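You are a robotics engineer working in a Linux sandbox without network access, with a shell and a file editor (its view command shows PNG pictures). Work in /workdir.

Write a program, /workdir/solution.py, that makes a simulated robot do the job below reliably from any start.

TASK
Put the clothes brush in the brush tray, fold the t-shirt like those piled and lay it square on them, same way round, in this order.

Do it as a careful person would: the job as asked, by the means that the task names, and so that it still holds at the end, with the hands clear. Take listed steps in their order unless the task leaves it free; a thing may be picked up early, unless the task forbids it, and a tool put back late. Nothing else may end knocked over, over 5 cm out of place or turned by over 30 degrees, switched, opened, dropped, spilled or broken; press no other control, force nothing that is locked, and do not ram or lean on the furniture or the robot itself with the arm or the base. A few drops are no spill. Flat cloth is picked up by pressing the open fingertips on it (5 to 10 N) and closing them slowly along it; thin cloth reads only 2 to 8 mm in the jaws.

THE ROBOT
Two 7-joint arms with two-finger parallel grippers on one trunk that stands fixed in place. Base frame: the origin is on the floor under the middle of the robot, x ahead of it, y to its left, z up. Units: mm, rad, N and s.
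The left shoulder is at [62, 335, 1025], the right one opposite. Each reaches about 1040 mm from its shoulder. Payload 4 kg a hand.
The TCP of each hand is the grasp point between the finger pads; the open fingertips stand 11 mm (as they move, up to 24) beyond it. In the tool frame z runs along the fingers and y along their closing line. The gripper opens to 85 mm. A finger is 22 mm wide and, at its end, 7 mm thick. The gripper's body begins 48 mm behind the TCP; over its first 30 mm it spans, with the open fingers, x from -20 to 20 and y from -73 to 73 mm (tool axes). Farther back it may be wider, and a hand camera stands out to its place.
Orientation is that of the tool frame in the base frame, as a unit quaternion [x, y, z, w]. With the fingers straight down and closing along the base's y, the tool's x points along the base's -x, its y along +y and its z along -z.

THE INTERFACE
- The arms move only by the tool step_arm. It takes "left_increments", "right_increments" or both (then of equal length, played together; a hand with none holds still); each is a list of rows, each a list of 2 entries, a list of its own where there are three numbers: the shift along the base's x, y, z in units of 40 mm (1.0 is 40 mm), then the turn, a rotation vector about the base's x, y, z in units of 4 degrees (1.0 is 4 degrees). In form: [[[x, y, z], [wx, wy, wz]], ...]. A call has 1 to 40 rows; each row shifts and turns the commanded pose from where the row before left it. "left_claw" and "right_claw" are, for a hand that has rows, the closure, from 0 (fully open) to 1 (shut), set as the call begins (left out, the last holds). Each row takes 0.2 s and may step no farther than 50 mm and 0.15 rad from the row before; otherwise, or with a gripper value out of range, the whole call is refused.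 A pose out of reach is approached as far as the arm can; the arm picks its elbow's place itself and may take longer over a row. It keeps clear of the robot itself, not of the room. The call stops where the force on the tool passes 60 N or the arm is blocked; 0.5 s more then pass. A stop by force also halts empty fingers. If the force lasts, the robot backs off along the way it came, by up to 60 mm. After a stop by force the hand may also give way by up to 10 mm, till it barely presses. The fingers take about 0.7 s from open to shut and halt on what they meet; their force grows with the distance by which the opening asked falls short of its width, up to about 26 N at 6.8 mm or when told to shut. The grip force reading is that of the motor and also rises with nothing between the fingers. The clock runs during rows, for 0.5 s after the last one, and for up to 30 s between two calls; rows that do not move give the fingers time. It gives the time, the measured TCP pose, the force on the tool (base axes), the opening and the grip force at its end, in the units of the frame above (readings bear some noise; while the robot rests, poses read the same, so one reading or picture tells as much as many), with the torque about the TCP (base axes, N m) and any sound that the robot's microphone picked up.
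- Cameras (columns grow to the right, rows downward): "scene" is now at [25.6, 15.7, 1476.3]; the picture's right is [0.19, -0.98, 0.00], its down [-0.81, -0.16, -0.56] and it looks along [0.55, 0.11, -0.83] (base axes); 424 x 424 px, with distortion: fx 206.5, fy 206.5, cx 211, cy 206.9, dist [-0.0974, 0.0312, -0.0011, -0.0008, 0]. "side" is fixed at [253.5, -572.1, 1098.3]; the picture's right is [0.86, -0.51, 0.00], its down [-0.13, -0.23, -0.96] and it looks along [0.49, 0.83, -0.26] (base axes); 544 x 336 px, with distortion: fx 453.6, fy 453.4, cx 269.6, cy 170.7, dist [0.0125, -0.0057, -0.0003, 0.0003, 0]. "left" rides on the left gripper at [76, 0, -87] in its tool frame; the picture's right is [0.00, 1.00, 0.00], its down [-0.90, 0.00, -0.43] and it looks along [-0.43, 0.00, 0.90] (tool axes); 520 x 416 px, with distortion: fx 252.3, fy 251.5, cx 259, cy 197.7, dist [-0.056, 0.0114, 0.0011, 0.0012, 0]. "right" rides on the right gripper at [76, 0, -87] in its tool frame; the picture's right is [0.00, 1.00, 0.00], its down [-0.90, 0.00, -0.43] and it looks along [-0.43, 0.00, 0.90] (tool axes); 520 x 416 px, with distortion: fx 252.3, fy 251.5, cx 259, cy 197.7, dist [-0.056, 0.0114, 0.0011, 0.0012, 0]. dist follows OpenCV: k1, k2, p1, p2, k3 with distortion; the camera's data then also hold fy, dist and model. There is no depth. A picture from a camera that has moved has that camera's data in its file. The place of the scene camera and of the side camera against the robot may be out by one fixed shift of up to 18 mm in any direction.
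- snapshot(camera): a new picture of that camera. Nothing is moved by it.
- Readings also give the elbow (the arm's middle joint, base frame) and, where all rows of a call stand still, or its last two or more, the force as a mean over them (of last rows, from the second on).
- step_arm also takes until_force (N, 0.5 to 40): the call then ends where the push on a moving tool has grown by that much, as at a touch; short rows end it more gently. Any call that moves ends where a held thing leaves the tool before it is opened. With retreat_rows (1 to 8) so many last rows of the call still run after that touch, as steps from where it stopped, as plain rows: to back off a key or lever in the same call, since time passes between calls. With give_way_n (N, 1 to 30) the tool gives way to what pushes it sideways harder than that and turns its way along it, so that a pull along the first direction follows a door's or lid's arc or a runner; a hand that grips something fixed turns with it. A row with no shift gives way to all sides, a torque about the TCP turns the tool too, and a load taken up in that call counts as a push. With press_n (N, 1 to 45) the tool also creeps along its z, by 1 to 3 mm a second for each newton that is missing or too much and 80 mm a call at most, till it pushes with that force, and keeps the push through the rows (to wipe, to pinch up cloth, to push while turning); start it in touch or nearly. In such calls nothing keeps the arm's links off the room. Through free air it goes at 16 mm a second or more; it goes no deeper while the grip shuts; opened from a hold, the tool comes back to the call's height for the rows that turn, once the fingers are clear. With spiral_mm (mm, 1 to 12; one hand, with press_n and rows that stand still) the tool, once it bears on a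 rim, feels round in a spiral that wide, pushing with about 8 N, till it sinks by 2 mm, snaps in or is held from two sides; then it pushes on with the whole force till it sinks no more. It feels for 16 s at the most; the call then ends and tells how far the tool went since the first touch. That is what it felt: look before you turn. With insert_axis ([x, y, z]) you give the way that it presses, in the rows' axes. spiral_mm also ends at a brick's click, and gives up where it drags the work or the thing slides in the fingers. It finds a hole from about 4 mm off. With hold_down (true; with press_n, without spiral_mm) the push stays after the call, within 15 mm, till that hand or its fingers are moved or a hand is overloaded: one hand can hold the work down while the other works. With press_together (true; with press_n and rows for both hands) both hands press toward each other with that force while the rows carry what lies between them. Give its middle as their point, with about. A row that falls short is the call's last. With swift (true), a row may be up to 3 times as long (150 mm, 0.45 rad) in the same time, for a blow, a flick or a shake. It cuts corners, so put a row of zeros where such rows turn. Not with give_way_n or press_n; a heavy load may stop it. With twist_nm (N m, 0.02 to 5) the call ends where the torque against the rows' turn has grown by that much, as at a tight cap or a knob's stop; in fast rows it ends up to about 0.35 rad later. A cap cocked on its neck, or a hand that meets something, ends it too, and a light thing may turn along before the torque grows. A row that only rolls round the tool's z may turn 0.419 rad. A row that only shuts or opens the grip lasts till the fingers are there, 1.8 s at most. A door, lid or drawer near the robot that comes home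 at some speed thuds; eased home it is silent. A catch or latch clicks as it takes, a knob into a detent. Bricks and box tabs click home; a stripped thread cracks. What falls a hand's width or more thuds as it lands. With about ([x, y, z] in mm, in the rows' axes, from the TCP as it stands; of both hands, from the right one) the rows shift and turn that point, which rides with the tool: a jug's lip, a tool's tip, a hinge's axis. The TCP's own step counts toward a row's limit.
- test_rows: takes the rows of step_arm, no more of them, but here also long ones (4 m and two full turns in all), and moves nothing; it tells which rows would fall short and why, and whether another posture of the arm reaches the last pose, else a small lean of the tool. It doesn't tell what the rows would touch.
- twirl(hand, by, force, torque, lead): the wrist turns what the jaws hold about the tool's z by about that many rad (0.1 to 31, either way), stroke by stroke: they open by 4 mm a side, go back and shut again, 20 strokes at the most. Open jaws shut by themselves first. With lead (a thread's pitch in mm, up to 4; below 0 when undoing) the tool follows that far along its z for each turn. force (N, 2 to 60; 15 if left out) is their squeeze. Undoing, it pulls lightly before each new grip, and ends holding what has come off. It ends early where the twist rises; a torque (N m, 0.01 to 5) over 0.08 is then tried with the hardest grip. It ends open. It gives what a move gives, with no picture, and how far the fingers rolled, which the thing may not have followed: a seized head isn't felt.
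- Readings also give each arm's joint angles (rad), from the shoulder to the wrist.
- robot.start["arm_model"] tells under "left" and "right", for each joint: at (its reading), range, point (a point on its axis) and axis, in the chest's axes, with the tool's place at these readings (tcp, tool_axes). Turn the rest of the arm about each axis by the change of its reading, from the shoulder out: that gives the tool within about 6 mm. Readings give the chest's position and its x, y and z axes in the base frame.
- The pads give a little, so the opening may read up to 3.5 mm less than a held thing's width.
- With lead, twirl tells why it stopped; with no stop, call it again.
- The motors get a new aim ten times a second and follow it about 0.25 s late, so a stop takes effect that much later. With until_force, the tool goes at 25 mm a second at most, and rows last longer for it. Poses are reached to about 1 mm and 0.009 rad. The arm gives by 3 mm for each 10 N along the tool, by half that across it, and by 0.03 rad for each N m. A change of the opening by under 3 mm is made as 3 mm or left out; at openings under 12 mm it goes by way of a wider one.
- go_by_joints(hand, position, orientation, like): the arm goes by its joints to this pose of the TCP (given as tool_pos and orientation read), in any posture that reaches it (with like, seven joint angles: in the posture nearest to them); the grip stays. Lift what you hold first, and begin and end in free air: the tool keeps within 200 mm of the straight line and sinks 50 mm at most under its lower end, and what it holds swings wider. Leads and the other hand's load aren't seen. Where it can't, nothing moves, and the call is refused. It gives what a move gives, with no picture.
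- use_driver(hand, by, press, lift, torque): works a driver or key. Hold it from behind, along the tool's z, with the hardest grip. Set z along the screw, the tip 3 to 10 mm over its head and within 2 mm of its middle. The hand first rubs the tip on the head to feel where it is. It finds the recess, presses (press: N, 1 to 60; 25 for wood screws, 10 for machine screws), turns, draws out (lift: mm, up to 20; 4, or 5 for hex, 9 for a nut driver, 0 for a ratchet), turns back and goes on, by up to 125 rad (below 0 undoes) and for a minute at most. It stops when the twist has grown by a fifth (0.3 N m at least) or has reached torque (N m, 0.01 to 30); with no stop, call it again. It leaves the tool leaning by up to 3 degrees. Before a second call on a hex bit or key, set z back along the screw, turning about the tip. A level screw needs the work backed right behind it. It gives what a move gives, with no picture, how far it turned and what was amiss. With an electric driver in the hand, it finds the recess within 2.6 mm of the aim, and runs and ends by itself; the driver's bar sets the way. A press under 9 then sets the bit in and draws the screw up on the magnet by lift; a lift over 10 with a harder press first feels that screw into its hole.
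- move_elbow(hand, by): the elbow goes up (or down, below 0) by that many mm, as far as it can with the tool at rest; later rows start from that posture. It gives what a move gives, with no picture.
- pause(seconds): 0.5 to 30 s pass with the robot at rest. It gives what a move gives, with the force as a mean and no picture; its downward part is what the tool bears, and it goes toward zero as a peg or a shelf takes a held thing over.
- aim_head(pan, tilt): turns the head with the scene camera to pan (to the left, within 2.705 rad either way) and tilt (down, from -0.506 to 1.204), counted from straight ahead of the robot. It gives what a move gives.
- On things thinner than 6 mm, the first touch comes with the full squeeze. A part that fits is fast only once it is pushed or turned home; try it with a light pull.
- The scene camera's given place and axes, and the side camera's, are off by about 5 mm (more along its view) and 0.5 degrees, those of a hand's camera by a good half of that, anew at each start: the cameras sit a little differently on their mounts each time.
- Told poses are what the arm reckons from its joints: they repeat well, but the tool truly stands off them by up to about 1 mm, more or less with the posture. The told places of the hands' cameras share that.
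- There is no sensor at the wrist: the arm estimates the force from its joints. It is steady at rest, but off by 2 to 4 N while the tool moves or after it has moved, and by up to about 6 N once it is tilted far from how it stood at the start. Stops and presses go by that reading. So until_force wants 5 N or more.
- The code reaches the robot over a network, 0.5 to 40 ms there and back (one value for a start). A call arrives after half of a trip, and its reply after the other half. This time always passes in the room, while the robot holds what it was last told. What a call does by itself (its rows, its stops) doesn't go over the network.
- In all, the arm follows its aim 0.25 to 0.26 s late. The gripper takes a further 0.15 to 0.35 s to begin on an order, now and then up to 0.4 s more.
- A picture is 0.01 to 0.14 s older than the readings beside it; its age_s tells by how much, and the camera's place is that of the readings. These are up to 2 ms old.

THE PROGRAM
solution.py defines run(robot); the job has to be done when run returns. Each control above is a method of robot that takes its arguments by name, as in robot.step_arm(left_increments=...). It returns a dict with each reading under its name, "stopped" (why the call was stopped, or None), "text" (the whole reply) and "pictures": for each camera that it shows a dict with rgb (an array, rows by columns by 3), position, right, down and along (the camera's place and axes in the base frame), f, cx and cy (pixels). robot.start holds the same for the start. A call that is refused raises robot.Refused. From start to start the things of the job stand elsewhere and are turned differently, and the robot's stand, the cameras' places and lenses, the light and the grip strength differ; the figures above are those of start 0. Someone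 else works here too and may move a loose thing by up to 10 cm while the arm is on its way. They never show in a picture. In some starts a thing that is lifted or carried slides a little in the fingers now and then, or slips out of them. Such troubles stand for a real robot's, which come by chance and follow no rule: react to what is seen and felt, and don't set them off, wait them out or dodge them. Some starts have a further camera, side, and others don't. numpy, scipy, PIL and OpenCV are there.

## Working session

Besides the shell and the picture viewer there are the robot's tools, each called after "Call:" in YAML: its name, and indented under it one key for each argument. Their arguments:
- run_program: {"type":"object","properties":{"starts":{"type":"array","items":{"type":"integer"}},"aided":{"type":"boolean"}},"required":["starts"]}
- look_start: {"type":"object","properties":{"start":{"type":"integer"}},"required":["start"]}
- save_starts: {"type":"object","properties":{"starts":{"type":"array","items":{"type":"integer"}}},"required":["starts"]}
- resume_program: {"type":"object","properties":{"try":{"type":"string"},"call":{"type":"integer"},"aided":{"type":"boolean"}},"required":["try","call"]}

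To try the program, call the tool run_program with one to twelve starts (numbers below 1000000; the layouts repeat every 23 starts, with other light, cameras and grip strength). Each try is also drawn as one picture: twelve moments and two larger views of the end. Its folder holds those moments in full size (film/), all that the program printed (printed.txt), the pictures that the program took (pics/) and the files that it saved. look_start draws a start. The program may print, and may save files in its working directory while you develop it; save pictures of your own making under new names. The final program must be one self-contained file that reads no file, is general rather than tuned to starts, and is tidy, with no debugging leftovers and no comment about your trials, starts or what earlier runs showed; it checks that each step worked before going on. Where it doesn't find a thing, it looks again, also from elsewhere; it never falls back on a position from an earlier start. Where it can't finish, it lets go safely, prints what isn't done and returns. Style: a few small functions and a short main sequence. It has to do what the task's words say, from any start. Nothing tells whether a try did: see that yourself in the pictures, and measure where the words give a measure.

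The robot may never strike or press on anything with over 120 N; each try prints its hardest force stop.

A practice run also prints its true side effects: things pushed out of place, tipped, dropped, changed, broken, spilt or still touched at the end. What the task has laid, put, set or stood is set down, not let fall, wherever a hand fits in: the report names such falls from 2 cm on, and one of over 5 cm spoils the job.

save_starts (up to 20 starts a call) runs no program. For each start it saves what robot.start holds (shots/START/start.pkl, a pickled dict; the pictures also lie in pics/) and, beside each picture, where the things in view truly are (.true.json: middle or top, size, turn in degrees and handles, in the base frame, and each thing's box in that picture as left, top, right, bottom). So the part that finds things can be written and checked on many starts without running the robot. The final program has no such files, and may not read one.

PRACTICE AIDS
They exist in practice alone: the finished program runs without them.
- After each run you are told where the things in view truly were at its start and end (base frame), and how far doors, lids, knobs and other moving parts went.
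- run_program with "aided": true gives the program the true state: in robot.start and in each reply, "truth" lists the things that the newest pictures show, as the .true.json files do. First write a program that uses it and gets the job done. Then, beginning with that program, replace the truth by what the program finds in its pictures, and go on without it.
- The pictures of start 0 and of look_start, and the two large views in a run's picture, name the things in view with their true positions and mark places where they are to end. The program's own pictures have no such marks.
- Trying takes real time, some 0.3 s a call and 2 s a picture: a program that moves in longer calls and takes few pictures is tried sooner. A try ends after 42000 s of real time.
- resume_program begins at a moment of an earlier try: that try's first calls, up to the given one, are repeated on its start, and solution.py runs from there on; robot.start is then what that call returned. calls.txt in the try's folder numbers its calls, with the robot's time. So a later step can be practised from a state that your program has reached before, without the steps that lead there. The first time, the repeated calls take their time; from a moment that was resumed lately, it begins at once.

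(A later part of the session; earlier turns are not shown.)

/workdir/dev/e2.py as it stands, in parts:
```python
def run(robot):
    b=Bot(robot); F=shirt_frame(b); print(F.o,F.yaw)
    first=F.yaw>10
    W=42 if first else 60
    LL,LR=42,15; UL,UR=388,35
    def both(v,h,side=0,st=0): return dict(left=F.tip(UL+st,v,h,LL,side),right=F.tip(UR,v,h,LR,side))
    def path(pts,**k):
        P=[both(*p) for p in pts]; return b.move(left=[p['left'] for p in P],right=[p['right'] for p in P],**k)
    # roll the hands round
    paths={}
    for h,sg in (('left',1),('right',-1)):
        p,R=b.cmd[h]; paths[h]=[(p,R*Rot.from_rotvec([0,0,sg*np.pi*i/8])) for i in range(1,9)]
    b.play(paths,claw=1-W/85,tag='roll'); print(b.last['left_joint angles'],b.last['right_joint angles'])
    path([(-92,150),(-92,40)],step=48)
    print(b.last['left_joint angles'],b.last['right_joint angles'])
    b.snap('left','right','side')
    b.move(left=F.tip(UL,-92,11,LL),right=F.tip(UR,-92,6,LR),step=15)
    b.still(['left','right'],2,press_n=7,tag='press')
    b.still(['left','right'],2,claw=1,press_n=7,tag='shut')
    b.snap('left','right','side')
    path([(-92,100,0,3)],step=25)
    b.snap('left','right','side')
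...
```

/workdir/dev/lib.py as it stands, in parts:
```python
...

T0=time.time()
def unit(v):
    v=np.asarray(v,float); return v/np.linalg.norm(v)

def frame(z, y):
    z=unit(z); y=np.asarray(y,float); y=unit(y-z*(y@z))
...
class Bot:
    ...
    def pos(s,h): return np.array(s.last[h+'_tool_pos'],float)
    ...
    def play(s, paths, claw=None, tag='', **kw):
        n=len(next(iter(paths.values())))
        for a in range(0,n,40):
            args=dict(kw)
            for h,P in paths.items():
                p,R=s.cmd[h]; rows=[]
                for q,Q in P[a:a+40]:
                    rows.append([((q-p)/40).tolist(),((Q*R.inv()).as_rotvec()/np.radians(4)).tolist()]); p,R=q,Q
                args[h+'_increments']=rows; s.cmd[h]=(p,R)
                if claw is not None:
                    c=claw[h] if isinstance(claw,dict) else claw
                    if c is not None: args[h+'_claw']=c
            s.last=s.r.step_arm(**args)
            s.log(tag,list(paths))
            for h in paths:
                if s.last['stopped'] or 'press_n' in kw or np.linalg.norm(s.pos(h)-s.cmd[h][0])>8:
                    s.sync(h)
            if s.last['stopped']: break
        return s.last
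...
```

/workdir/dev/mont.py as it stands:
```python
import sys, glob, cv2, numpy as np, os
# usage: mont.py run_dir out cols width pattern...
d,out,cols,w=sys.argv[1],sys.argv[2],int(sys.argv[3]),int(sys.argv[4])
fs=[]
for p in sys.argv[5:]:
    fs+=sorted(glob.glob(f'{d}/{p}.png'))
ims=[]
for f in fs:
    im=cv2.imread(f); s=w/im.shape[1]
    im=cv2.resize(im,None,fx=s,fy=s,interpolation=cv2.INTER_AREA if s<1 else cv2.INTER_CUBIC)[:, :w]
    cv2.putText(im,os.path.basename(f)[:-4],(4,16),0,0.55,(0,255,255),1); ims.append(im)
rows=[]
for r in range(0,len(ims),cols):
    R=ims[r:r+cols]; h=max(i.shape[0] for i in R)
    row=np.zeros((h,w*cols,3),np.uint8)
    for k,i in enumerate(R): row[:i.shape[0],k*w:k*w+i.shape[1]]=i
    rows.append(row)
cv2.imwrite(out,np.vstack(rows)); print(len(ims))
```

Call:
run_program:
  starts: [0,1]
  aided: true

```text
start 0: the program ran to its end; ended at 14 s after 41 calls; force stops 0; side effects: none; picture: runs/004_start0/film.png
truly, at the start (base frame, mm): clothes brush middle [692.0, 77.0, 754.0], turned 13.0 degrees; brush tray top [717.0, -78.0, 744.0], turned 9.0 degrees; orange camp t-shirt middle [704.0, 292.0, 742.0], its own corners (two of the hem, then the upper outer ends) [[441.0, 403.0, 742.0], [515.0, 78.0, 742.0], [872.0, 71.0, 743.0], [760.0, 563.0, 743.0]], the middle of its top edge [901.0, 337.0, 742.0], 100% lying open; folded camp t-shirt middle [538.0, 631.0, 771.0], turned -90.0 degrees; folded camp t-shirt middle [537.0, 620.0, 750.0], turned -92.0 degrees; brush tray middle [717.0, -78.0, 754.0], turned 9.0 degrees
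truly, at the end (base frame, mm): clothes brush middle [692.0, 77.0, 754.0], turned 13.0 degrees; brush tray top [717.0, -78.0, 744.0], turned 9.0 degrees; orange camp t-shirt middle [704.0, 292.0, 742.0], its own corners (two of the hem, then the upper outer ends) [[441.0, 403.0, 742.0], [515.0, 78.0, 742.0], [872.0, 71.0, 743.0], [760.0, 563.0, 743.0]], the middle of its top edge [901.0, 337.0, 742.0], 100% lying open; brush tray middle [717.0, -78.0, 754.0], turned 9.0 degrees; folded camp t-shirt middle [538.0, 631.0, 771.0], turned -90.0 degrees; folded camp t-shirt middle [537.0, 620.0, 750.0], turned -92.0 degrees
342.5, 1003.5] F[0.0, -1.3, 0.0] w42.0 g0.1 | r [469.6, -14.8, 1020.1] F[-1.1, -1.1, 0.8] w42.4 g0.1
press t=5.4 wall=10  | l [610.6, 342.7, 997.8] F[1.5, -1.3, 0.5] w42.0 g0.1 | r [469.6, -15.8, 1015.5] F[-1.0, -1.7, 0.7] w42.4 g0.1
shut t=6.9 wall=13  | l [611.8, 342.8, 992.0] F[2.7, -1.0, -0.1] w0.0 g21.4 | r [469.6, -15.7, 1012.0] F[-0.8, -1.3, 0.7] w0.0 g19.2
   truth ('own_corners', [[441, 403, 742], [515, 78, 742], [872, 71, 743], [760, 563, 743]]) ('neck', [901, 337, 742]) ('top_z', 748)
move t=7.6 wall=16  | l [629.2, 335.6, 983.7] F[1.8, -1.7, 1.1] w0.0 g20.7 | r [469.3, -13.4, 1011.0] F[-0.4, -1.2, 1.0] w0.0 g19.5
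   truth ('own_corners', [[441, 403, 742], [515, 78, 742], [872, 71, 743], [760, 563, 743]]) ('neck', [901, 337, 742]) ('top_z', 748)
move t=8.4 wall=19  | l [644.2, 328.2, 992.4] F[1.8, -0.2, 0.8] w0.0 g20.6 | r [468.5, -13.0, 1011.1] F[0.0, -1.4, 0.7] w0.0 g19.4
   truth ('own_corners', [[441, 403, 742], [515, 78, 742], [872, 71, 743], [760, 563, 743]]) ('neck', [901, 337, 742]) ('top_z', 748)
move t=9.1 wall=22  | l [658.6, 324.0, 1000.0] F[1.1, -0.1, -0.6] w0.0 g20.7 | r [467.2, -12.7, 1010.9] F[-0.2, -1.2, 0.7] w0.0 g18.9
   truth ('own_corners', [[441, 403, 742], [515, 78, 742], [872, 71, 743], [760, 563, 743]]) ('neck', [901, 337, 742]) ('top_z', 748)
move t=9.9 wall=25  | l [671.0, 325.5, 993.0] F[2.0, 0.8, 0.7] w0.0 g20.9 | r [467.1, -11.7, 1009.8] F[-0.3, -1.1, 1.1] w0.0 g19.4
   truth ('own_corners', [[441, 403, 742], [515, 78, 742], [872, 71, 743], [760, 563, 743]]) ('neck', [901, 337, 742]) ('top_z', 748)
move t=10.6 wall=28  | l [682.3, 323.6, 982.2] F[2.5, -1.2, 1.2] w0.0 g21.1 | r [466.3, -10.6, 1008.7] F[-0.4, -1.1, 0.9] w0.0 g18.9
   truth ('own_corners', [[441, 403, 742], [515, 78, 742], [872, 71, 743], [760, 563, 743]]) ('neck', [901, 337, 742]) ('top_z', 748)
still t=11.9 wall=31  | l [682.3, 323.5, 982.1] F[2.4, -1.1, 1.1] w26.0 g0.1 | r [465.9, -10.6, 1008.7] F[-0.2, -1.2, 1.0] w26.0 g0.0
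move t=12.6 wall=32  | l [694.9, 316.3, 967.9] F[0.8, -1.8, 1.5] w26.0 g0.0 | r [465.8, -9.3, 1007.4] F[-0.2, -1.1, 0.7] w26.0 g0.0
   truth ('own_corners', [[441, 403, 742], [515, 78, 742], [872, 71, 743], [760, 563, 743]]) ('neck', [901, 337, 742]) ('top_z', 748)
move t=13.9 wall=36  | l [696.0, 314.9, 972.8] F[1.1, -0.6, -0.1] w84.8 g0.1 | r [465.3, -10.8, 1006.9] F[-0.4, -0.7, 0.3] w85.2 g0.0
   truth ('own_corners', [[441, 403, 742], [515, 78, 742], [872, 71, 743], [760, 563, 743]]) ('neck', [901, 337, 742]) ('top_z', 748)

start 1: the program ran to its end; ended at 13 s after 41 calls; force stops 0; side effects: none; picture: runs/004_start1/film.png
truly, at the start (base frame, mm): clothes brush middle [637.0, -26.0, 754.0], turned -10.0 degrees; brush tray top [696.0, -207.0, 744.0], turned 29.0 degrees; orange camp t-shirt middle [745.0, 199.0, 742.0], its own corners (two of the hem, then the upper outer ends) [[502.0, 349.0, 742.0], [526.0, 16.0, 742.0], [877.0, -45.0, 743.0], [842.0, 458.0, 743.0]], the middle of its top edge [947.0, 213.0, 742.0], 100% lying open; brush tray middle [696.0, -207.0, 754.0], turned 29.0 degrees
truly, at the end (base frame, mm): clothes brush middle [637.0, -26.0, 754.0], turned -10.0 degrees; brush tray top [696.0, -207.0, 744.0], turned 29.0 degrees; orange camp t-shirt middle [745.0, 199.0, 742.0], its own corners (two of the hem, then the upper outer ends) [[502.0, 349.0, 742.0], [526.0, 16.0, 742.0], [877.0, -45.0, 743.0], [842.0, 458.0, 743.0]], the middle of its top edge [947.0, 213.0, 742.0], 100% lying open; brush tray middle [696.0, -207.0, 754.0], turned 29.0 degrees
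4] F[-1.3, -1.2, -1.5] w60.5 g0.0 | r [516.8, -147.7, 992.9] F[0.4, -0.1, -0.2] w60.5 g0.0
press t=4.4 wall=10  | l [519.5, 222.9, 1042.1] F[0.2, -0.4, -1.7] w60.5 g0.1 | r [516.5, -148.0, 986.3] F[0.9, 0.7, 0.6] w60.5 g0.0
shut t=6.1 wall=13  | l [520.5, 222.9, 1037.5] F[-1.4, -0.1, -1.6] w0.0 g29.1 | r [516.7, -147.9, 981.2] F[0.4, 0.8, 1.0] w0.0 g29.4
   truth ('own_corners', [[502, 349, 742], [526, 16, 742], [877, -45, 743], [842, 458, 743]]) ('neck', [947, 213, 742]) ('top_z', 748)
move t=6.8 wall=17  | l [522.7, 221.6, 1035.0] F[-1.4, 0.4, -1.1] w0.0 g28.9 | r [516.5, -140.9, 976.9] F[0.1, 0.2, 0.0] w0.0 g29.0
   truth ('own_corners', [[502, 349, 742], [526, 16, 742], [877, -45, 743], [842, 458, 743]]) ('neck', [947, 213, 742]) ('top_z', 748)
move t=7.6 wall=20  | l [522.5, 220.7, 1035.2] F[-0.6, 1.4, -1.4] w0.0 g28.8 | r [515.1, -139.6, 977.9] F[0.0, -0.1, 0.4] w0.0 g29.1
   truth ('own_corners', [[502, 349, 742], [526, 16, 742], [877, -45, 743], [842, 458, 743]]) ('neck', [947, 213, 742]) ('top_z', 748)
move t=8.3 wall=24  | l [523.7, 219.5, 1034.9] F[-1.4, 1.5, -1.4] w0.0 g29.2 | r [513.9, -138.7, 978.0] F[-0.3, -0.4, 0.7] w0.0 g29.3
   truth ('own_corners', [[502, 349, 742], [526, 16, 742], [877, -45, 743], [842, 458, 743]]) ('neck', [947, 213, 742]) ('top_z', 748)
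move t=9.1 wall=28  | l [523.5, 219.3, 1034.1] F[-0.1, 0.9, -1.7] w0.0 g29.5 | r [514.2, -136.5, 977.0] F[0.3, 0.2, 0.3] w0.0 g28.8
   truth ('own_corners', [[502, 349, 742], [526, 16, 742], [877, -45, 743], [842, 458, 743]]) ('neck', [947, 213, 742]) ('top_z', 748)
move t=9.8 wall=30  | l [524.3, 219.3, 1032.7] F[0.4, 0.2, -2.0] w0.0 g28.8 | r [513.0, -134.7, 976.0] F[0.6, 0.8, -0.6] w0.0 g29.0
   truth ('own_corners', [[502, 349, 742], [526, 16, 742], [877, -45, 743], [842, 458, 743]]) ('neck', [947, 213, 742]) ('top_z', 748)
still t=11.1 wall=34  | l [524.2, 219.3, 1032.6] F[0.5, 0.2, -1.9] w26.0 g0.0 | r [513.0, -134.9, 976.0] F[0.6, 0.7, -0.5] w26.0 g0.0
move t=11.8 wall=35  | l [525.2, 217.3, 1030.3] F[1.8, 0.9, -0.8] w26.0 g0.0 | r [511.7, -133.8, 975.0] F[0.9, 0.8, -0.4] w26.0 g0.1
   truth ('own_corners', [[502, 349, 742], [526, 16, 742], [877, -45, 743], [842, 458, 743]]) ('neck', [947, 213, 742]) ('top_z', 748)
move t=13.4 wall=40  | l [525.3, 217.2, 1030.3] F[1.7, 1.0, -0.8] w85.2 g0.0 | r [511.3, -133.8, 975.2] F[0.2, 1.0, -0.4] w85.2 g0.2
   truth ('own_corners', [[502, 349, 742], [526, 16, 742], [877, -45, 743], [842, 458, 743]]) ('neck', [947, 213, 742]) ('top_z', 748)
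```

```bash
cd /workdir; ls runs; for d in $(ls -d runs/* | tail -2); do cut -c1-220 $d/printed.txt; done
```

```text
003_start0
004_start0
004_start1
[478.  240.5 740. ] 12.851093069837866
roll t=2.5 wall=4  | l [486.4, 395.2, 1058.2] F[1.3, -1.5, 0.5] w42.0 g0.1 | r [452.1, -79.0, 1061.5] F[-0.7, -0.6, -0.4] w42.4 g0.0
[-0.518, 0.342, -0.52, 1.45, 0.171, 1.395, -1.58] [-0.03, 1.101, -1.986, 1.318, 1.171, 2.049, 3.061]
move t=3.8 wall=6  | l [599.1, 346.2, 1012.4] F[0.8, -0.1, 0.9] w42.0 g0.1 | r [470.0, -15.4, 1021.1] F[-1.3, -1.0, 0.7] w42.4 g0.1
[-0.321, 0.473, -0.48, 1.431, 0.295, 1.089, -1.834] [0.127, 1.218, -2.007, 1.306, 1.389, 2.047, 3.058]
   truth ('own_corners', [[441, 403, 742], [515, 78, 742], [872, 71, 743], [760, 563, 743]]) ('neck', [901, 337, 742]) ('top_z', 748)
move t=4.5 wall=9  | l [609.3, 342.5, 1003.5] F[0.0, -1.3, 0.0] w42.0 g0.1 | r [469.6, -14.8, 1020.1] F[-1.1, -1.1, 0.8] w42.4 g0.1
press t=5.4 wall=10  | l [610.6, 342.7, 997.8] F[1.5, -1.3, 0.5] w42.0 g0.1 | r [469.6, -15.8, 1015.5] F[-1.0, -1.7, 0.7] w42.4 g0.1
shut t=6.9 wall=13  | l [611.8, 342.8, 992.0] F[2.7, -1.0, -0.1] w0.0 g21.4 | r [469.6, -15.7, 1012.0] F[-0.8, -1.3, 0.7] w0.0 g19.2
   truth ('own_corners', [[441, 403, 742], [515, 78, 742], [872, 71, 743], [760, 563, 743]]) ('neck', [901, 337, 742]) ('top_z', 748)
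move t=7.6 wall=16  | l [629.2, 335.6, 983.7] F[1.8, -1.7, 1.1] w0.0 g20.7 | r [469.3, -13.4, 1011.0] F[-0.4, -1.2, 1.0] w0.0 g19.5
   truth ('own_corners', [[441, 403, 742], [515, 78, 742], [872, 71, 743], [760, 563, 743]]) ('neck', [901, 337, 742]) ('top_z', 748)
move t=8.4 wall=19  | l [644.2, 328.2, 992.4] F[1.8, -0.2, 0.8] w0.0 g20.6 | r [468.5, -13.0, 1011.1] F[0.0, -1.4, 0.7] w0.0 g19.4
   truth ('own_corners', [[441, 403, 742], [515, 78, 742], [872, 71, 743], [760, 563, 743]]) ('neck', [901, 337, 742]) ('top_z', 748)
move t=9.1 wall=22  | l [658.6, 324.0, 1000.0] F[1.1, -0.1, -0.6] w0.0 g20.7 | r [467.2, -12.7, 1010.9] F[-0.2, -1.2, 0.7] w0.0 g18.9
   truth ('own_corners', [[441, 403, 742], [515, 78, 742], [872, 71, 743], [760, 563, 743]]) ('neck', [901, 337, 742]) ('top_z', 748)
move t=9.9 wall=25  | l [671.0, 325.5, 993.0] F[2.0, 0.8, 0.7] w0.0 g20.9 | r [467.1, -11.7, 1009.8] F[-0.3, -1.1, 1.1] w0.0 g19.4
   truth ('own_corners', [[441, 403, 742], [515, 78, 742], [872, 71, 743], [760, 563, 743]]) ('neck', [901, 337, 742]) ('top_z', 748)
move t=10.6 wall=28  | l [682.3, 323.6, 982.2] F[2.5, -1.2, 1.2] w0.0 g21.1 | r [466.3, -10.6, 1008.7] F[-0.4, -1.1, 0.9] w0.0 g18.9
   truth ('own_corners', [[441, 403, 742], [515, 78, 742], [872, 71, 743], [760, 563, 743]]) ('neck', [901, 337, 742]) ('top_z', 748)
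still t=11.9 wall=31  | l [682.3, 323.5, 982.1] F[2.4, -1.1, 1.1] w26.0 g0.1 | r [465.9, -10.6, 1008.7] F[-0.2, -1.2, 1.0] w26.0 g0.0
move t=12.6 wall=32  | l [694.9, 316.3, 967.9] F[0.8, -1.8, 1.5] w26.0 g0.0 | r [465.8, -9.3, 1007.4] F[-0.2, -1.1, 0.7] w26.0 g0.0
   truth ('own_corners', [[441, 403, 742], [515, 78, 742], [872, 71, 743], [760, 563, 743]]) ('neck', [901, 337, 742]) ('top_z', 748)
move t=13.9 wall=36  | l [696.0, 314.9, 972.8] F[1.1, -0.6, -0.1] w84.8 g0.1 | r [465.3, -10.8, 1006.9] F[-0.4, -0.7, 0.3] w85.2 g0.0
   truth ('own_corners', [[441, 403, 742], [515, 78, 742], [872, 71, 743], [760, 563, 743]]) ('neck', [901, 337, 742]) ('top_z', 748)
[514.  182.5 740. ] 4.0291909176949945
roll t=2.0 wall=4  | l [491.0, 233.8, 1063.1] F[0.0, -0.9, -2.8] w60.5 g0.0 | r [512.0, -183.7, 1008.7] F[0.6, -0.2, -0.5] w60.5 g0.0
[-0.414, 1.098, -2.026, 1.398, 1.127, 2.051, 3.063] [-0.297, 1.185, -1.944, 1.41, 1.218, 1.976, 3.063]
move t=2.8 wall=5  | l [518.9, 223.6, 1050.4] F[-1.0, -1.5, -2.0] w60.5 g0.1 | r [515.3, -155.1, 999.5] F[0.8, 1.0, -0.4] w60.5 g0.0
[-0.368, 1.147, -2.042, 1.389, 1.248, 2.053, 3.065] [-0.253, 1.155, -1.866, 1.412, 1.211, 1.897, 3.049]
   truth ('own_corners', [[502, 349, 742], [526, 16, 742], [877, -45, 743], [842, 458, 743]]) ('neck', [947, 213, 742]) ('top_z', 748)
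move t=3.5 wall=9  | l [518.8, 222.5, 1049.4] F[-1.3, -1.2, -1.5] w60.5 g0.0 | r [516.8, -147.7, 992.9] F[0.4, -0.1, -0.2] w60.5 g0.0
press t=4.4 wall=10  | l [519.5, 222.9, 1042.1] F[0.2, -0.4, -1.7] w60.5 g0.1 | r [516.5, -148.0, 986.3] F[0.9, 0.7, 0.6] w60.5 g0.0
shut t=6.1 wall=13  | l [520.5, 222.9, 1037.5] F[-1.4, -0.1, -1.6] w0.0 g29.1 | r [516.7, -147.9, 981.2] F[0.4, 0.8, 1.0] w0.0 g29.4
   truth ('own_corners', [[502, 349, 742], [526, 16, 742], [877, -45, 743], [842, 458, 743]]) ('neck', [947, 213, 742]) ('top_z', 748)
move t=6.8 wall=17  | l [522.7, 221.6, 1035.0] F[-1.4, 0.4, -1.1] w0.0 g28.9 | r [516.5, -140.9, 976.9] F[0.1, 0.2, 0.0] w0.0 g29.0
   truth ('own_corners', [[502, 349, 742], [526, 16, 742], [877, -45, 743], [842, 458, 743]]) ('neck', [947, 213, 742]) ('top_z', 748)
move t=7.6 wall=20  | l [522.5, 220.7, 1035.2] F[-0.6, 1.4, -1.4] w0.0 g28.8 | r [515.1, -139.6, 977.9] F[0.0, -0.1, 0.4] w0.0 g29.1
   truth ('own_corners', [[502, 349, 742], [526, 16, 742], [877, -45, 743], [842, 458, 743]]) ('neck', [947, 213, 742]) ('top_z', 748)
move t=8.3 wall=24  | l [523.7, 219.5, 1034.9] F[-1.4, 1.5, -1.4] w0.0 g29.2 | r [513.9, -138.7, 978.0] F[-0.3, -0.4, 0.7] w0.0 g29.3
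   truth ('own_corners', [[502, 349, 742], [526, 16, 742], [877, -45, 743], [842, 458, 743]]) ('neck', [947, 213, 742]) ('top_z', 748)
move t=9.1 wall=28  | l [523.5, 219.3, 1034.1] F[-0.1, 0.9, -1.7] w0.0 g29.5 | r [514.2, -136.5, 977.0] F[0.3, 0.2, 0.3] w0.0 g28.8
   truth ('own_corners', [[502, 349, 742], [526, 16, 742], [877, -45, 743], [842, 458, 743]]) ('neck', [947, 213, 742]) ('top_z', 748)
move t=9.8 wall=30  | l [524.3, 219.3, 1032.7] F[0.4, 0.2, -2.0] w0.0 g28.8 | r [513.0, -134.7, 976.0] F[0.6, 0.8, -0.6] w0.0 g29.0
   truth ('own_corners', [[502, 349, 742], [526, 16, 742], [877, -45, 743], [842, 458, 743]]) ('neck', [947, 213, 742]) ('top_z', 748)
still t=11.1 wall=34  | l [524.2, 219.3, 1032.6] F[0.5, 0.2, -1.9] w26.0 g0.0 | r [513.0, -134.9, 976.0] F[0.6, 0.7, -0.5] w26.0 g0.0
move t=11.8 wall=35  | l [525.2, 217.3, 1030.3] F[1.8, 0.9, -0.8] w26.0 g0.0 | r [511.7, -133.8, 975.0] F[0.9, 0.8, -0.4] w26.0 g0.1
   truth ('own_corners', [[502, 349, 742], [526, 16, 742], [877, -45, 743], [842, 458, 743]]) ('neck', [947, 213, 742]) ('top_z', 748)
move t=13.4 wall=40  | l [525.3, 217.2, 1030.3] F[1.7, 1.0, -0.8] w85.2 g0.0 | r [511.3, -133.8, 975.2] F[0.2, 1.0, -0.4] w85.2 g0.2
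   truth ('own_corners', [[502, 349, 742], [526, 16, 742], [877, -45, 743], [842, 458, 743]]) ('neck', [947, 213, 742]) ('top_z', 748)
```

```bash
cd /workdir; python3 - <<'EOF'
s=open('dev/lib.py').read()
s=s.replace("T0=time.time()\n","""T0=time.time()
def print(*a):
    with open('log.txt','a') as f: f.write(' '.join(str(x) for x in a)+'\\n')
""")
s=s.replace("""            for h in paths:
                if s.last['stopped'] or""","""            for h in paths:
                if not kw and np.linalg.norm(s.pos(h)-s.cmd[h][0])>12:
                    print(s.last['text']); raise RuntimeError('short '+h+' '+tag)
                if s.last['stopped'] or""")
s+='''
def roll_round(b,claw=None):
    paths={}
    for h,k in (('left',-1),('right',1)):
        sg=k*np.sign(b.last[h+'_joint angles'][6])
        p,R=b.cmd[h]; paths[h]=[(p,R*Rot.from_rotvec([0,0,sg*np.pi*i/8])) for i in range(1,9)]
    b.play(paths,claw=claw,tag='roll')
'''
open('dev/lib.py','w').write(s)
s=open('dev/e2.py').read()
a=s.index("    # roll the"); e=s.index("    path([(-92,150)")
s=s[:a]+"    roll_round(b,1-W/85)\n"+s[e:]
open('dev/e2.py','w').write(s)
EOF
cat dev/lib.py dev/e2.py > solution.py
```

```text
(no output)
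```

Call:
run_program:
  starts: [0,1]
  aided: true

```text
start 0: the program crashed; ended at 21 s after 21 calls; force stops 0; side effects: camp tee is still touched; picture: runs/005_start0/film.png
truly, at the start (base frame, mm): clothes brush middle [692.0, 77.0, 754.0], turned 13.0 degrees; brush tray top [717.0, -78.0, 744.0], turned 9.0 degrees; orange camp t-shirt middle [704.0, 292.0, 742.0], its own corners (two of the hem, then the upper outer ends) [[441.0, 403.0, 742.0], [515.0, 78.0, 742.0], [872.0, 71.0, 743.0], [760.0, 563.0, 743.0]], the middle of its top edge [901.0, 337.0, 742.0], 100% lying open; folded camp t-shirt middle [538.0, 631.0, 771.0], turned -90.0 degrees; folded camp t-shirt middle [537.0, 620.0, 750.0], turned -92.0 degrees; brush tray middle [717.0, -78.0, 754.0], turned 9.0 degrees
truly, at the end (base frame, mm): clothes brush middle [692.0, 77.0, 754.0], turned 13.0 degrees; brush tray top [717.0, -78.0, 744.0], turned 9.0 degrees; orange camp t-shirt middle [690.0, 296.0, 894.0], its own corners (two of the hem, then the upper outer ends) [[452.0, 247.0, 781.0], [491.0, 210.0, 961.0], [806.0, 311.0, 853.0], [781.0, 263.0, 741.0]], the middle of its top edge [883.0, 351.0, 904.0], 14% lying open
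Traceback (most recent call last):
  File "solution.py", line 113, in run
    path([(-68,345,0,3),(100,185,0,3)],step=25)
    ~~~~^^^^^^^^^^^^^^^^^^^^^^^^^^^^^^^^^^^^^^^
  File "solution.py", line 100, in path
    P=[both(*p) for p in pts]; return b.move(left=[p['left'] for p in P],right=[p['right'] for p in P],**k)
                                      ~~~~~~^^^^^^^^^^^^^^^^^^^^^^^^^^^^^^^^^^^^^^^^^^^^^^^^^^^^^^^^^^^^^^^
  File "solution.py", line 61, in move
    return s.play(paths,claw,tag,**kw)
           ~~~~~~^^^^^^^^^^^^^^^^^^^^^
  File "solution.py", line 44, in play
    print(s.last['text']); raise RuntimeError('short '+h+' '+tag)
                           ^^^^^^^^^^^^^^^^^^^^^^^^^^^^^^^^^^^^^^
RuntimeError: short left move

start 1: the program crashed; ended at 22 s after 16 calls; force stops 0; side effects: camp tee is still touched; picture: runs/005_start1/film.png
truly, at the start (base frame, mm): clothes brush middle [637.0, -26.0, 754.0], turned -10.0 degrees; brush tray top [696.0, -207.0, 744.0], turned 29.0 degrees; orange camp t-shirt middle [745.0, 199.0, 742.0], its own corners (two of the hem, then the upper outer ends) [[502.0, 349.0, 742.0], [526.0, 16.0, 742.0], [877.0, -45.0, 743.0], [842.0, 458.0, 743.0]], the middle of its top edge [947.0, 213.0, 742.0], 100% lying open; brush tray middle [696.0, -207.0, 754.0], turned 29.0 degrees
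truly, at the end (base frame, mm): clothes brush middle [637.0, -26.0, 754.0], turned -10.0 degrees; brush tray top [696.0, -207.0, 744.0], turned 29.0 degrees; orange camp t-shirt middle [750.0, 106.0, 934.0], its own corners (two of the hem, then the upper outer ends) [[523.0, 60.0, 819.0], [527.0, 76.0, 987.0], [871.0, 83.0, 909.0], [842.0, 160.0, 741.0]], the middle of its top edge [946.0, 124.0, 962.0], 16% lying open
Traceback (most recent call last):
  File "solution.py", line 111, in run
    path([(-92,370,0,3)],step=35)
    ~~~~^^^^^^^^^^^^^^^^^^^^^^^^^
  File "solution.py", line 100, in path
    P=[both(*p) for p in pts]; return b.move(left=[p['left'] for p in P],right=[p['right'] for p in P],**k)
                                      ~~~~~~^^^^^^^^^^^^^^^^^^^^^^^^^^^^^^^^^^^^^^^^^^^^^^^^^^^^^^^^^^^^^^^
  File "solution.py", line 61, in move
    return s.play(paths,claw,tag,**kw)
           ~~~~~~^^^^^^^^^^^^^^^^^^^^^
  File "solution.py", line 44, in play
    print(s.last['text']); raise RuntimeError('short '+h+' '+tag)
                           ^^^^^^^^^^^^^^^^^^^^^^^^^^^^^^^^^^^^^^
RuntimeError: short left move
```

```bash
cd /workdir; for d in $(ls -d runs/* | tail -2); do ls $d; cut -c1-200 $d/log.txt | uniq; done
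```

```text
calls.txt
film
film.png
log.txt
pics
printed.txt
solution.py
[478.  240.5 740. ] 12.851093069837866
roll t=3.3 wall=5  | l [486.4, 395.0, 1058.7] F[0.6, -0.8, 1.1] w42.0 g0.1 | r [452.9, -78.6, 1062.8] F[-0.7, -0.7, 0.4] w42.4 g0.0
move t=7.1 wall=9  | l [862.8, 233.4, 798.3] F[3.3, -1.1, -0.2] w42.0 g0.1 | r [526.9, 157.3, 802.8] F[-0.9, -0.6, -0.7] w42.4 g0.1
[-0.033, 1.175, -0.611, 1.143, 1.571, 0.698, -1.471] [1.302, 1.121, 0.986, 1.204, -0.869, 0.995, -0.136]
   truth ('own_corners', [[441, 403, 742], [515, 78, 742], [872, 71, 743], [760, 563, 743]]) ('neck', [901, 337, 742]) ('top_z', 748)
move t=8.2 wall=15  | l [862.0, 233.2, 768.6] F[2.4, -0.1, 0.9] w42.0 g0.0 | r [527.2, 156.7, 769.1] F[-0.5, -0.3, -0.7] w42.4 g0.0
press t=9.2 wall=27  | l [866.4, 234.2, 766.2] F[0.3, -0.1, 4.5] w42.4 g0.8 | r [528.7, 157.9, 765.5] F[-1.1, -0.1, 2.4] w42.8 g0.5
shut t=14.9 wall=133  | l [870.8, 234.7, 767.3] F[-1.0, 0.1, 8.5] w4.0 g3.6 | r [531.3, 157.6, 767.5] F[-0.1, -0.6, 7.3] w4.0 g7.9
   truth ('own_corners', [[451, 385, 742], [522, 99, 743], [877, 92, 742], [771, 545, 742]]) ('neck', [911, 318, 742]) ('top_z', 764)
move t=16.3 wall=158  | l [861.9, 234.7, 850.6] F[3.1, 0.5, -0.4] w4.0 g2.9 | r [524.4, 156.9, 857.7] F[0.6, 0.0, 0.3] w3.6 g7.4
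   truth ('own_corners', [[444, 338, 742], [508, 134, 777], [851, 139, 741], [758, 508, 742]]) ('neck', [905, 288, 755]) ('top_z', 853)
move t=18.6 wall=191  | l [861.8, 234.1, 1120.3] F[3.4, 0.1, 0.3] w4.0 g2.4 | r [524.1, 156.8, 1127.4] F[0.5, 0.2, -0.9] w3.6 g7.6
   truth ('own_corners', [[480, 161, 870], [510, 126, 1049], [839, 196, 956], [803, 257, 769]]) ('neck', [911, 242, 1009]) ('top_z', 1120)
move t=20.8 wall=223  | l [838.3, 339.7, 1016.6] F[2.7, -0.5, 0.9] w4.0 g3.4 | r [503.5, 244.5, 1037.5] F[0.7, -0.3, 0.4] w3.6 g7.0
time: 20.8
left_tool_pos: [838.3, 339.7, 1016.6]
left_orientation: [0.93, 0.103, 0.351, -0.039]
left_ft_force: [2.7, -0.5, 0.9]
left_moment: [0.05, 0.3, 0.17]
left_grip_width: 4.0
left_grip_force: 3.4
left_joint angles: [-0.307, 0.869, -0.845, 1.121, 1.183, 0.873, -0.92]
left_elbow: [361.0, 433.8, 1300.0]
right_tool_pos: [503.5, 244.5, 1037.5]
right_orientation: [0.986, 0.109, 0.127, -0.018]
right_ft_force: [0.7, -0.3, 0.4]
right_moment: [0.09, 0.01, 0.11]
right_grip_width: 3.6
right_grip_force: 7.0
right_joint angles: [1.005, 1.108, 0.953, 0.037, -0.766, 1.813, -0.693]
right_elbow: [270.1, -14.0, 1208.1]
right hand out of reach, approached as far as the arm can: row 7 (row 7: joint 4 at its end (1 is at the shoulder); short by 24.0 mm and 0.0 rad)
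left joints allow a turn about the tool's z of: [4.014, -2.269]
right joints allow a turn about the tool's z of: [2.443, -3.665]
chest position: [-0.1, -0.1, 1024.8]
chest axes: [[1.0, 0.0, 0.0], [0.0, 1.0, 0.0001], [0.0, -0.0001, 1.0]]
head pan, tilt: [0.19, 0.977]
calls.txt
film
film.png
log.txt
pics
printed.txt
solution.py
[514.  182.5 740. ] 4.0291909176949945
roll t=3.1 wall=3  | l [491.4, 234.0, 1064.4] F[-1.0, -1.5, -2.5] w60.5 g0.0 | r [511.2, -182.8, 1009.0] F[0.0, 0.1, 0.2] w60.5 g0.0
move t=10.3 wall=12  | l [890.9, 115.6, 797.0] F[0.7, 0.6, -0.2] w60.5 g0.1 | r [548.8, 92.4, 802.6] F[0.9, 0.5, 1.2] w60.5 g0.0
[0.265, 1.208, -0.236, 0.883, 0.986, 0.541, -1.08] [1.285, 1.122, 1.084, 1.328, -0.965, 1.002, -0.106]
   truth ('own_corners', [[502, 349, 742], [526, 16, 742], [877, -45, 743], [842, 458, 743]]) ('neck', [947, 213, 742]) ('top_z', 748)
move t=11.4 wall=18  | l [891.5, 116.5, 769.5] F[2.5, 2.3, 0.0] w60.5 g0.0 | r [549.2, 92.6, 768.7] F[1.1, 1.4, -0.6] w60.5 g0.0
press t=12.3 wall=28  | l [895.9, 117.0, 763.6] F[0.2, 1.4, -0.1] w60.5 g0.7 | r [550.5, 93.3, 763.3] F[0.4, 1.7, 0.3] w60.5 g0.2
shut t=18.1 wall=141  | l [903.3, 117.2, 767.0] F[-1.7, 2.2, 8.0] w4.5 g43.7 | r [553.2, 95.4, 767.9] F[2.1, 1.6, 7.0] w6.0 g17.0
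   truth ('own_corners', [[514, 322, 742], [533, 50, 750], [889, -13, 742], [854, 428, 742]]) ('neck', [957, 184, 742]) ('top_z', 764)
move t=19.5 wall=169  | l [892.3, 117.2, 848.1] F[-0.4, 0.7, -0.5] w4.5 g43.5 | r [547.2, 90.2, 856.2] F[1.7, 0.6, -1.4] w6.0 g16.1
   truth ('own_corners', [[500, 272, 742], [525, 80, 789], [871, 40, 741], [836, 392, 742]]) ('neck', [946, 158, 766]) ('top_z', 846)
move t=21.5 wall=205 stopped in row 8 (left hand): the arm was blocked (arm near the other  | l [893.7, 116.5, 1055.9] F[-3.0, 0.4, -2.5] w4.5 g43.5 | r [547.1, 89.9, 1055.8] F[2.1, -0.1, 0.4] w6.0 g1
time: 21.5
left_tool_pos: [893.7, 116.5, 1055.9]
left_orientation: [0.932, 0.033, 0.36, -0.011]
left_ft_force: [-3.0, 0.4, -2.5]
left_moment: [-0.21, -0.36, -0.18]
left_grip_width: 4.5
left_grip_force: 43.5
left_joint angles: [0.251, 1.03, -0.475, 0.459, 0.801, 1.063, -0.609]
left_elbow: [408.9, 246.0, 1244.0]
left hand out of reach, approached as far as the arm can: row 7 (row 7: the arm would meet the other arm; short by 13.0 mm and 0.0 rad)
right_tool_pos: [547.1, 89.9, 1055.8]
right_orientation: [0.991, 0.034, 0.129, -0.004]
right_ft_force: [2.1, -0.1, 0.4]
right_moment: [-0.02, 0.33, 0.03]
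right_grip_width: 6.0
right_grip_force: 16.3
right_joint angles: [1.206, 0.853, 1.194, 0.888, -0.717, 1.527, -0.304]
right_elbow: [183.0, -33.0, 1297.1]
right hand out of reach, approached as far as the arm can: row 7 (row 7: the arm would meet the other arm; short by 13.0 mm and 0.0 rad)
left joints allow a turn about the tool's z of: [3.665, -0.349]
right joints allow a turn about the tool's z of: [2.793, -3.665]
chest position: [0.2, -0.1, 1024.8]
chest axes: [[1.0, 0.0, 0.0], [0.0, 1.0, 0.0001], [0.0, -0.0001, 1.0]]
head pan, tilt: [0.019, 1.072]
stops so far: 1
stopped in row 8 (left hand): the arm was blocked (arm near the other arm); the commanded pose is now the measured one
```

```bash
cd /workdir; python3 dev/mont.py runs/005_start0/pics pics/a.png 3 520 '00[1-9]_*' '01*' '02*'; ls runs/005_start0/film runs/005_start1/film
```

```text
13
runs/005_start0/film:
00_0s.png
01_0s.png
02_7s.png
03_7s.png
04_7s.png
05_15s.png
06_15s.png
07_19s.png
08_19s.png
09_19s.png
10_21s.png
11_21s.png

runs/005_start1/film:
00_0s.png
01_0s.png
02_10s.png
03_10s.png
04_10s.png
05_10s.png
06_18s.png
07_18s.png
08_18s.png
09_18s.png
10_22s.png
11_22s.png
```

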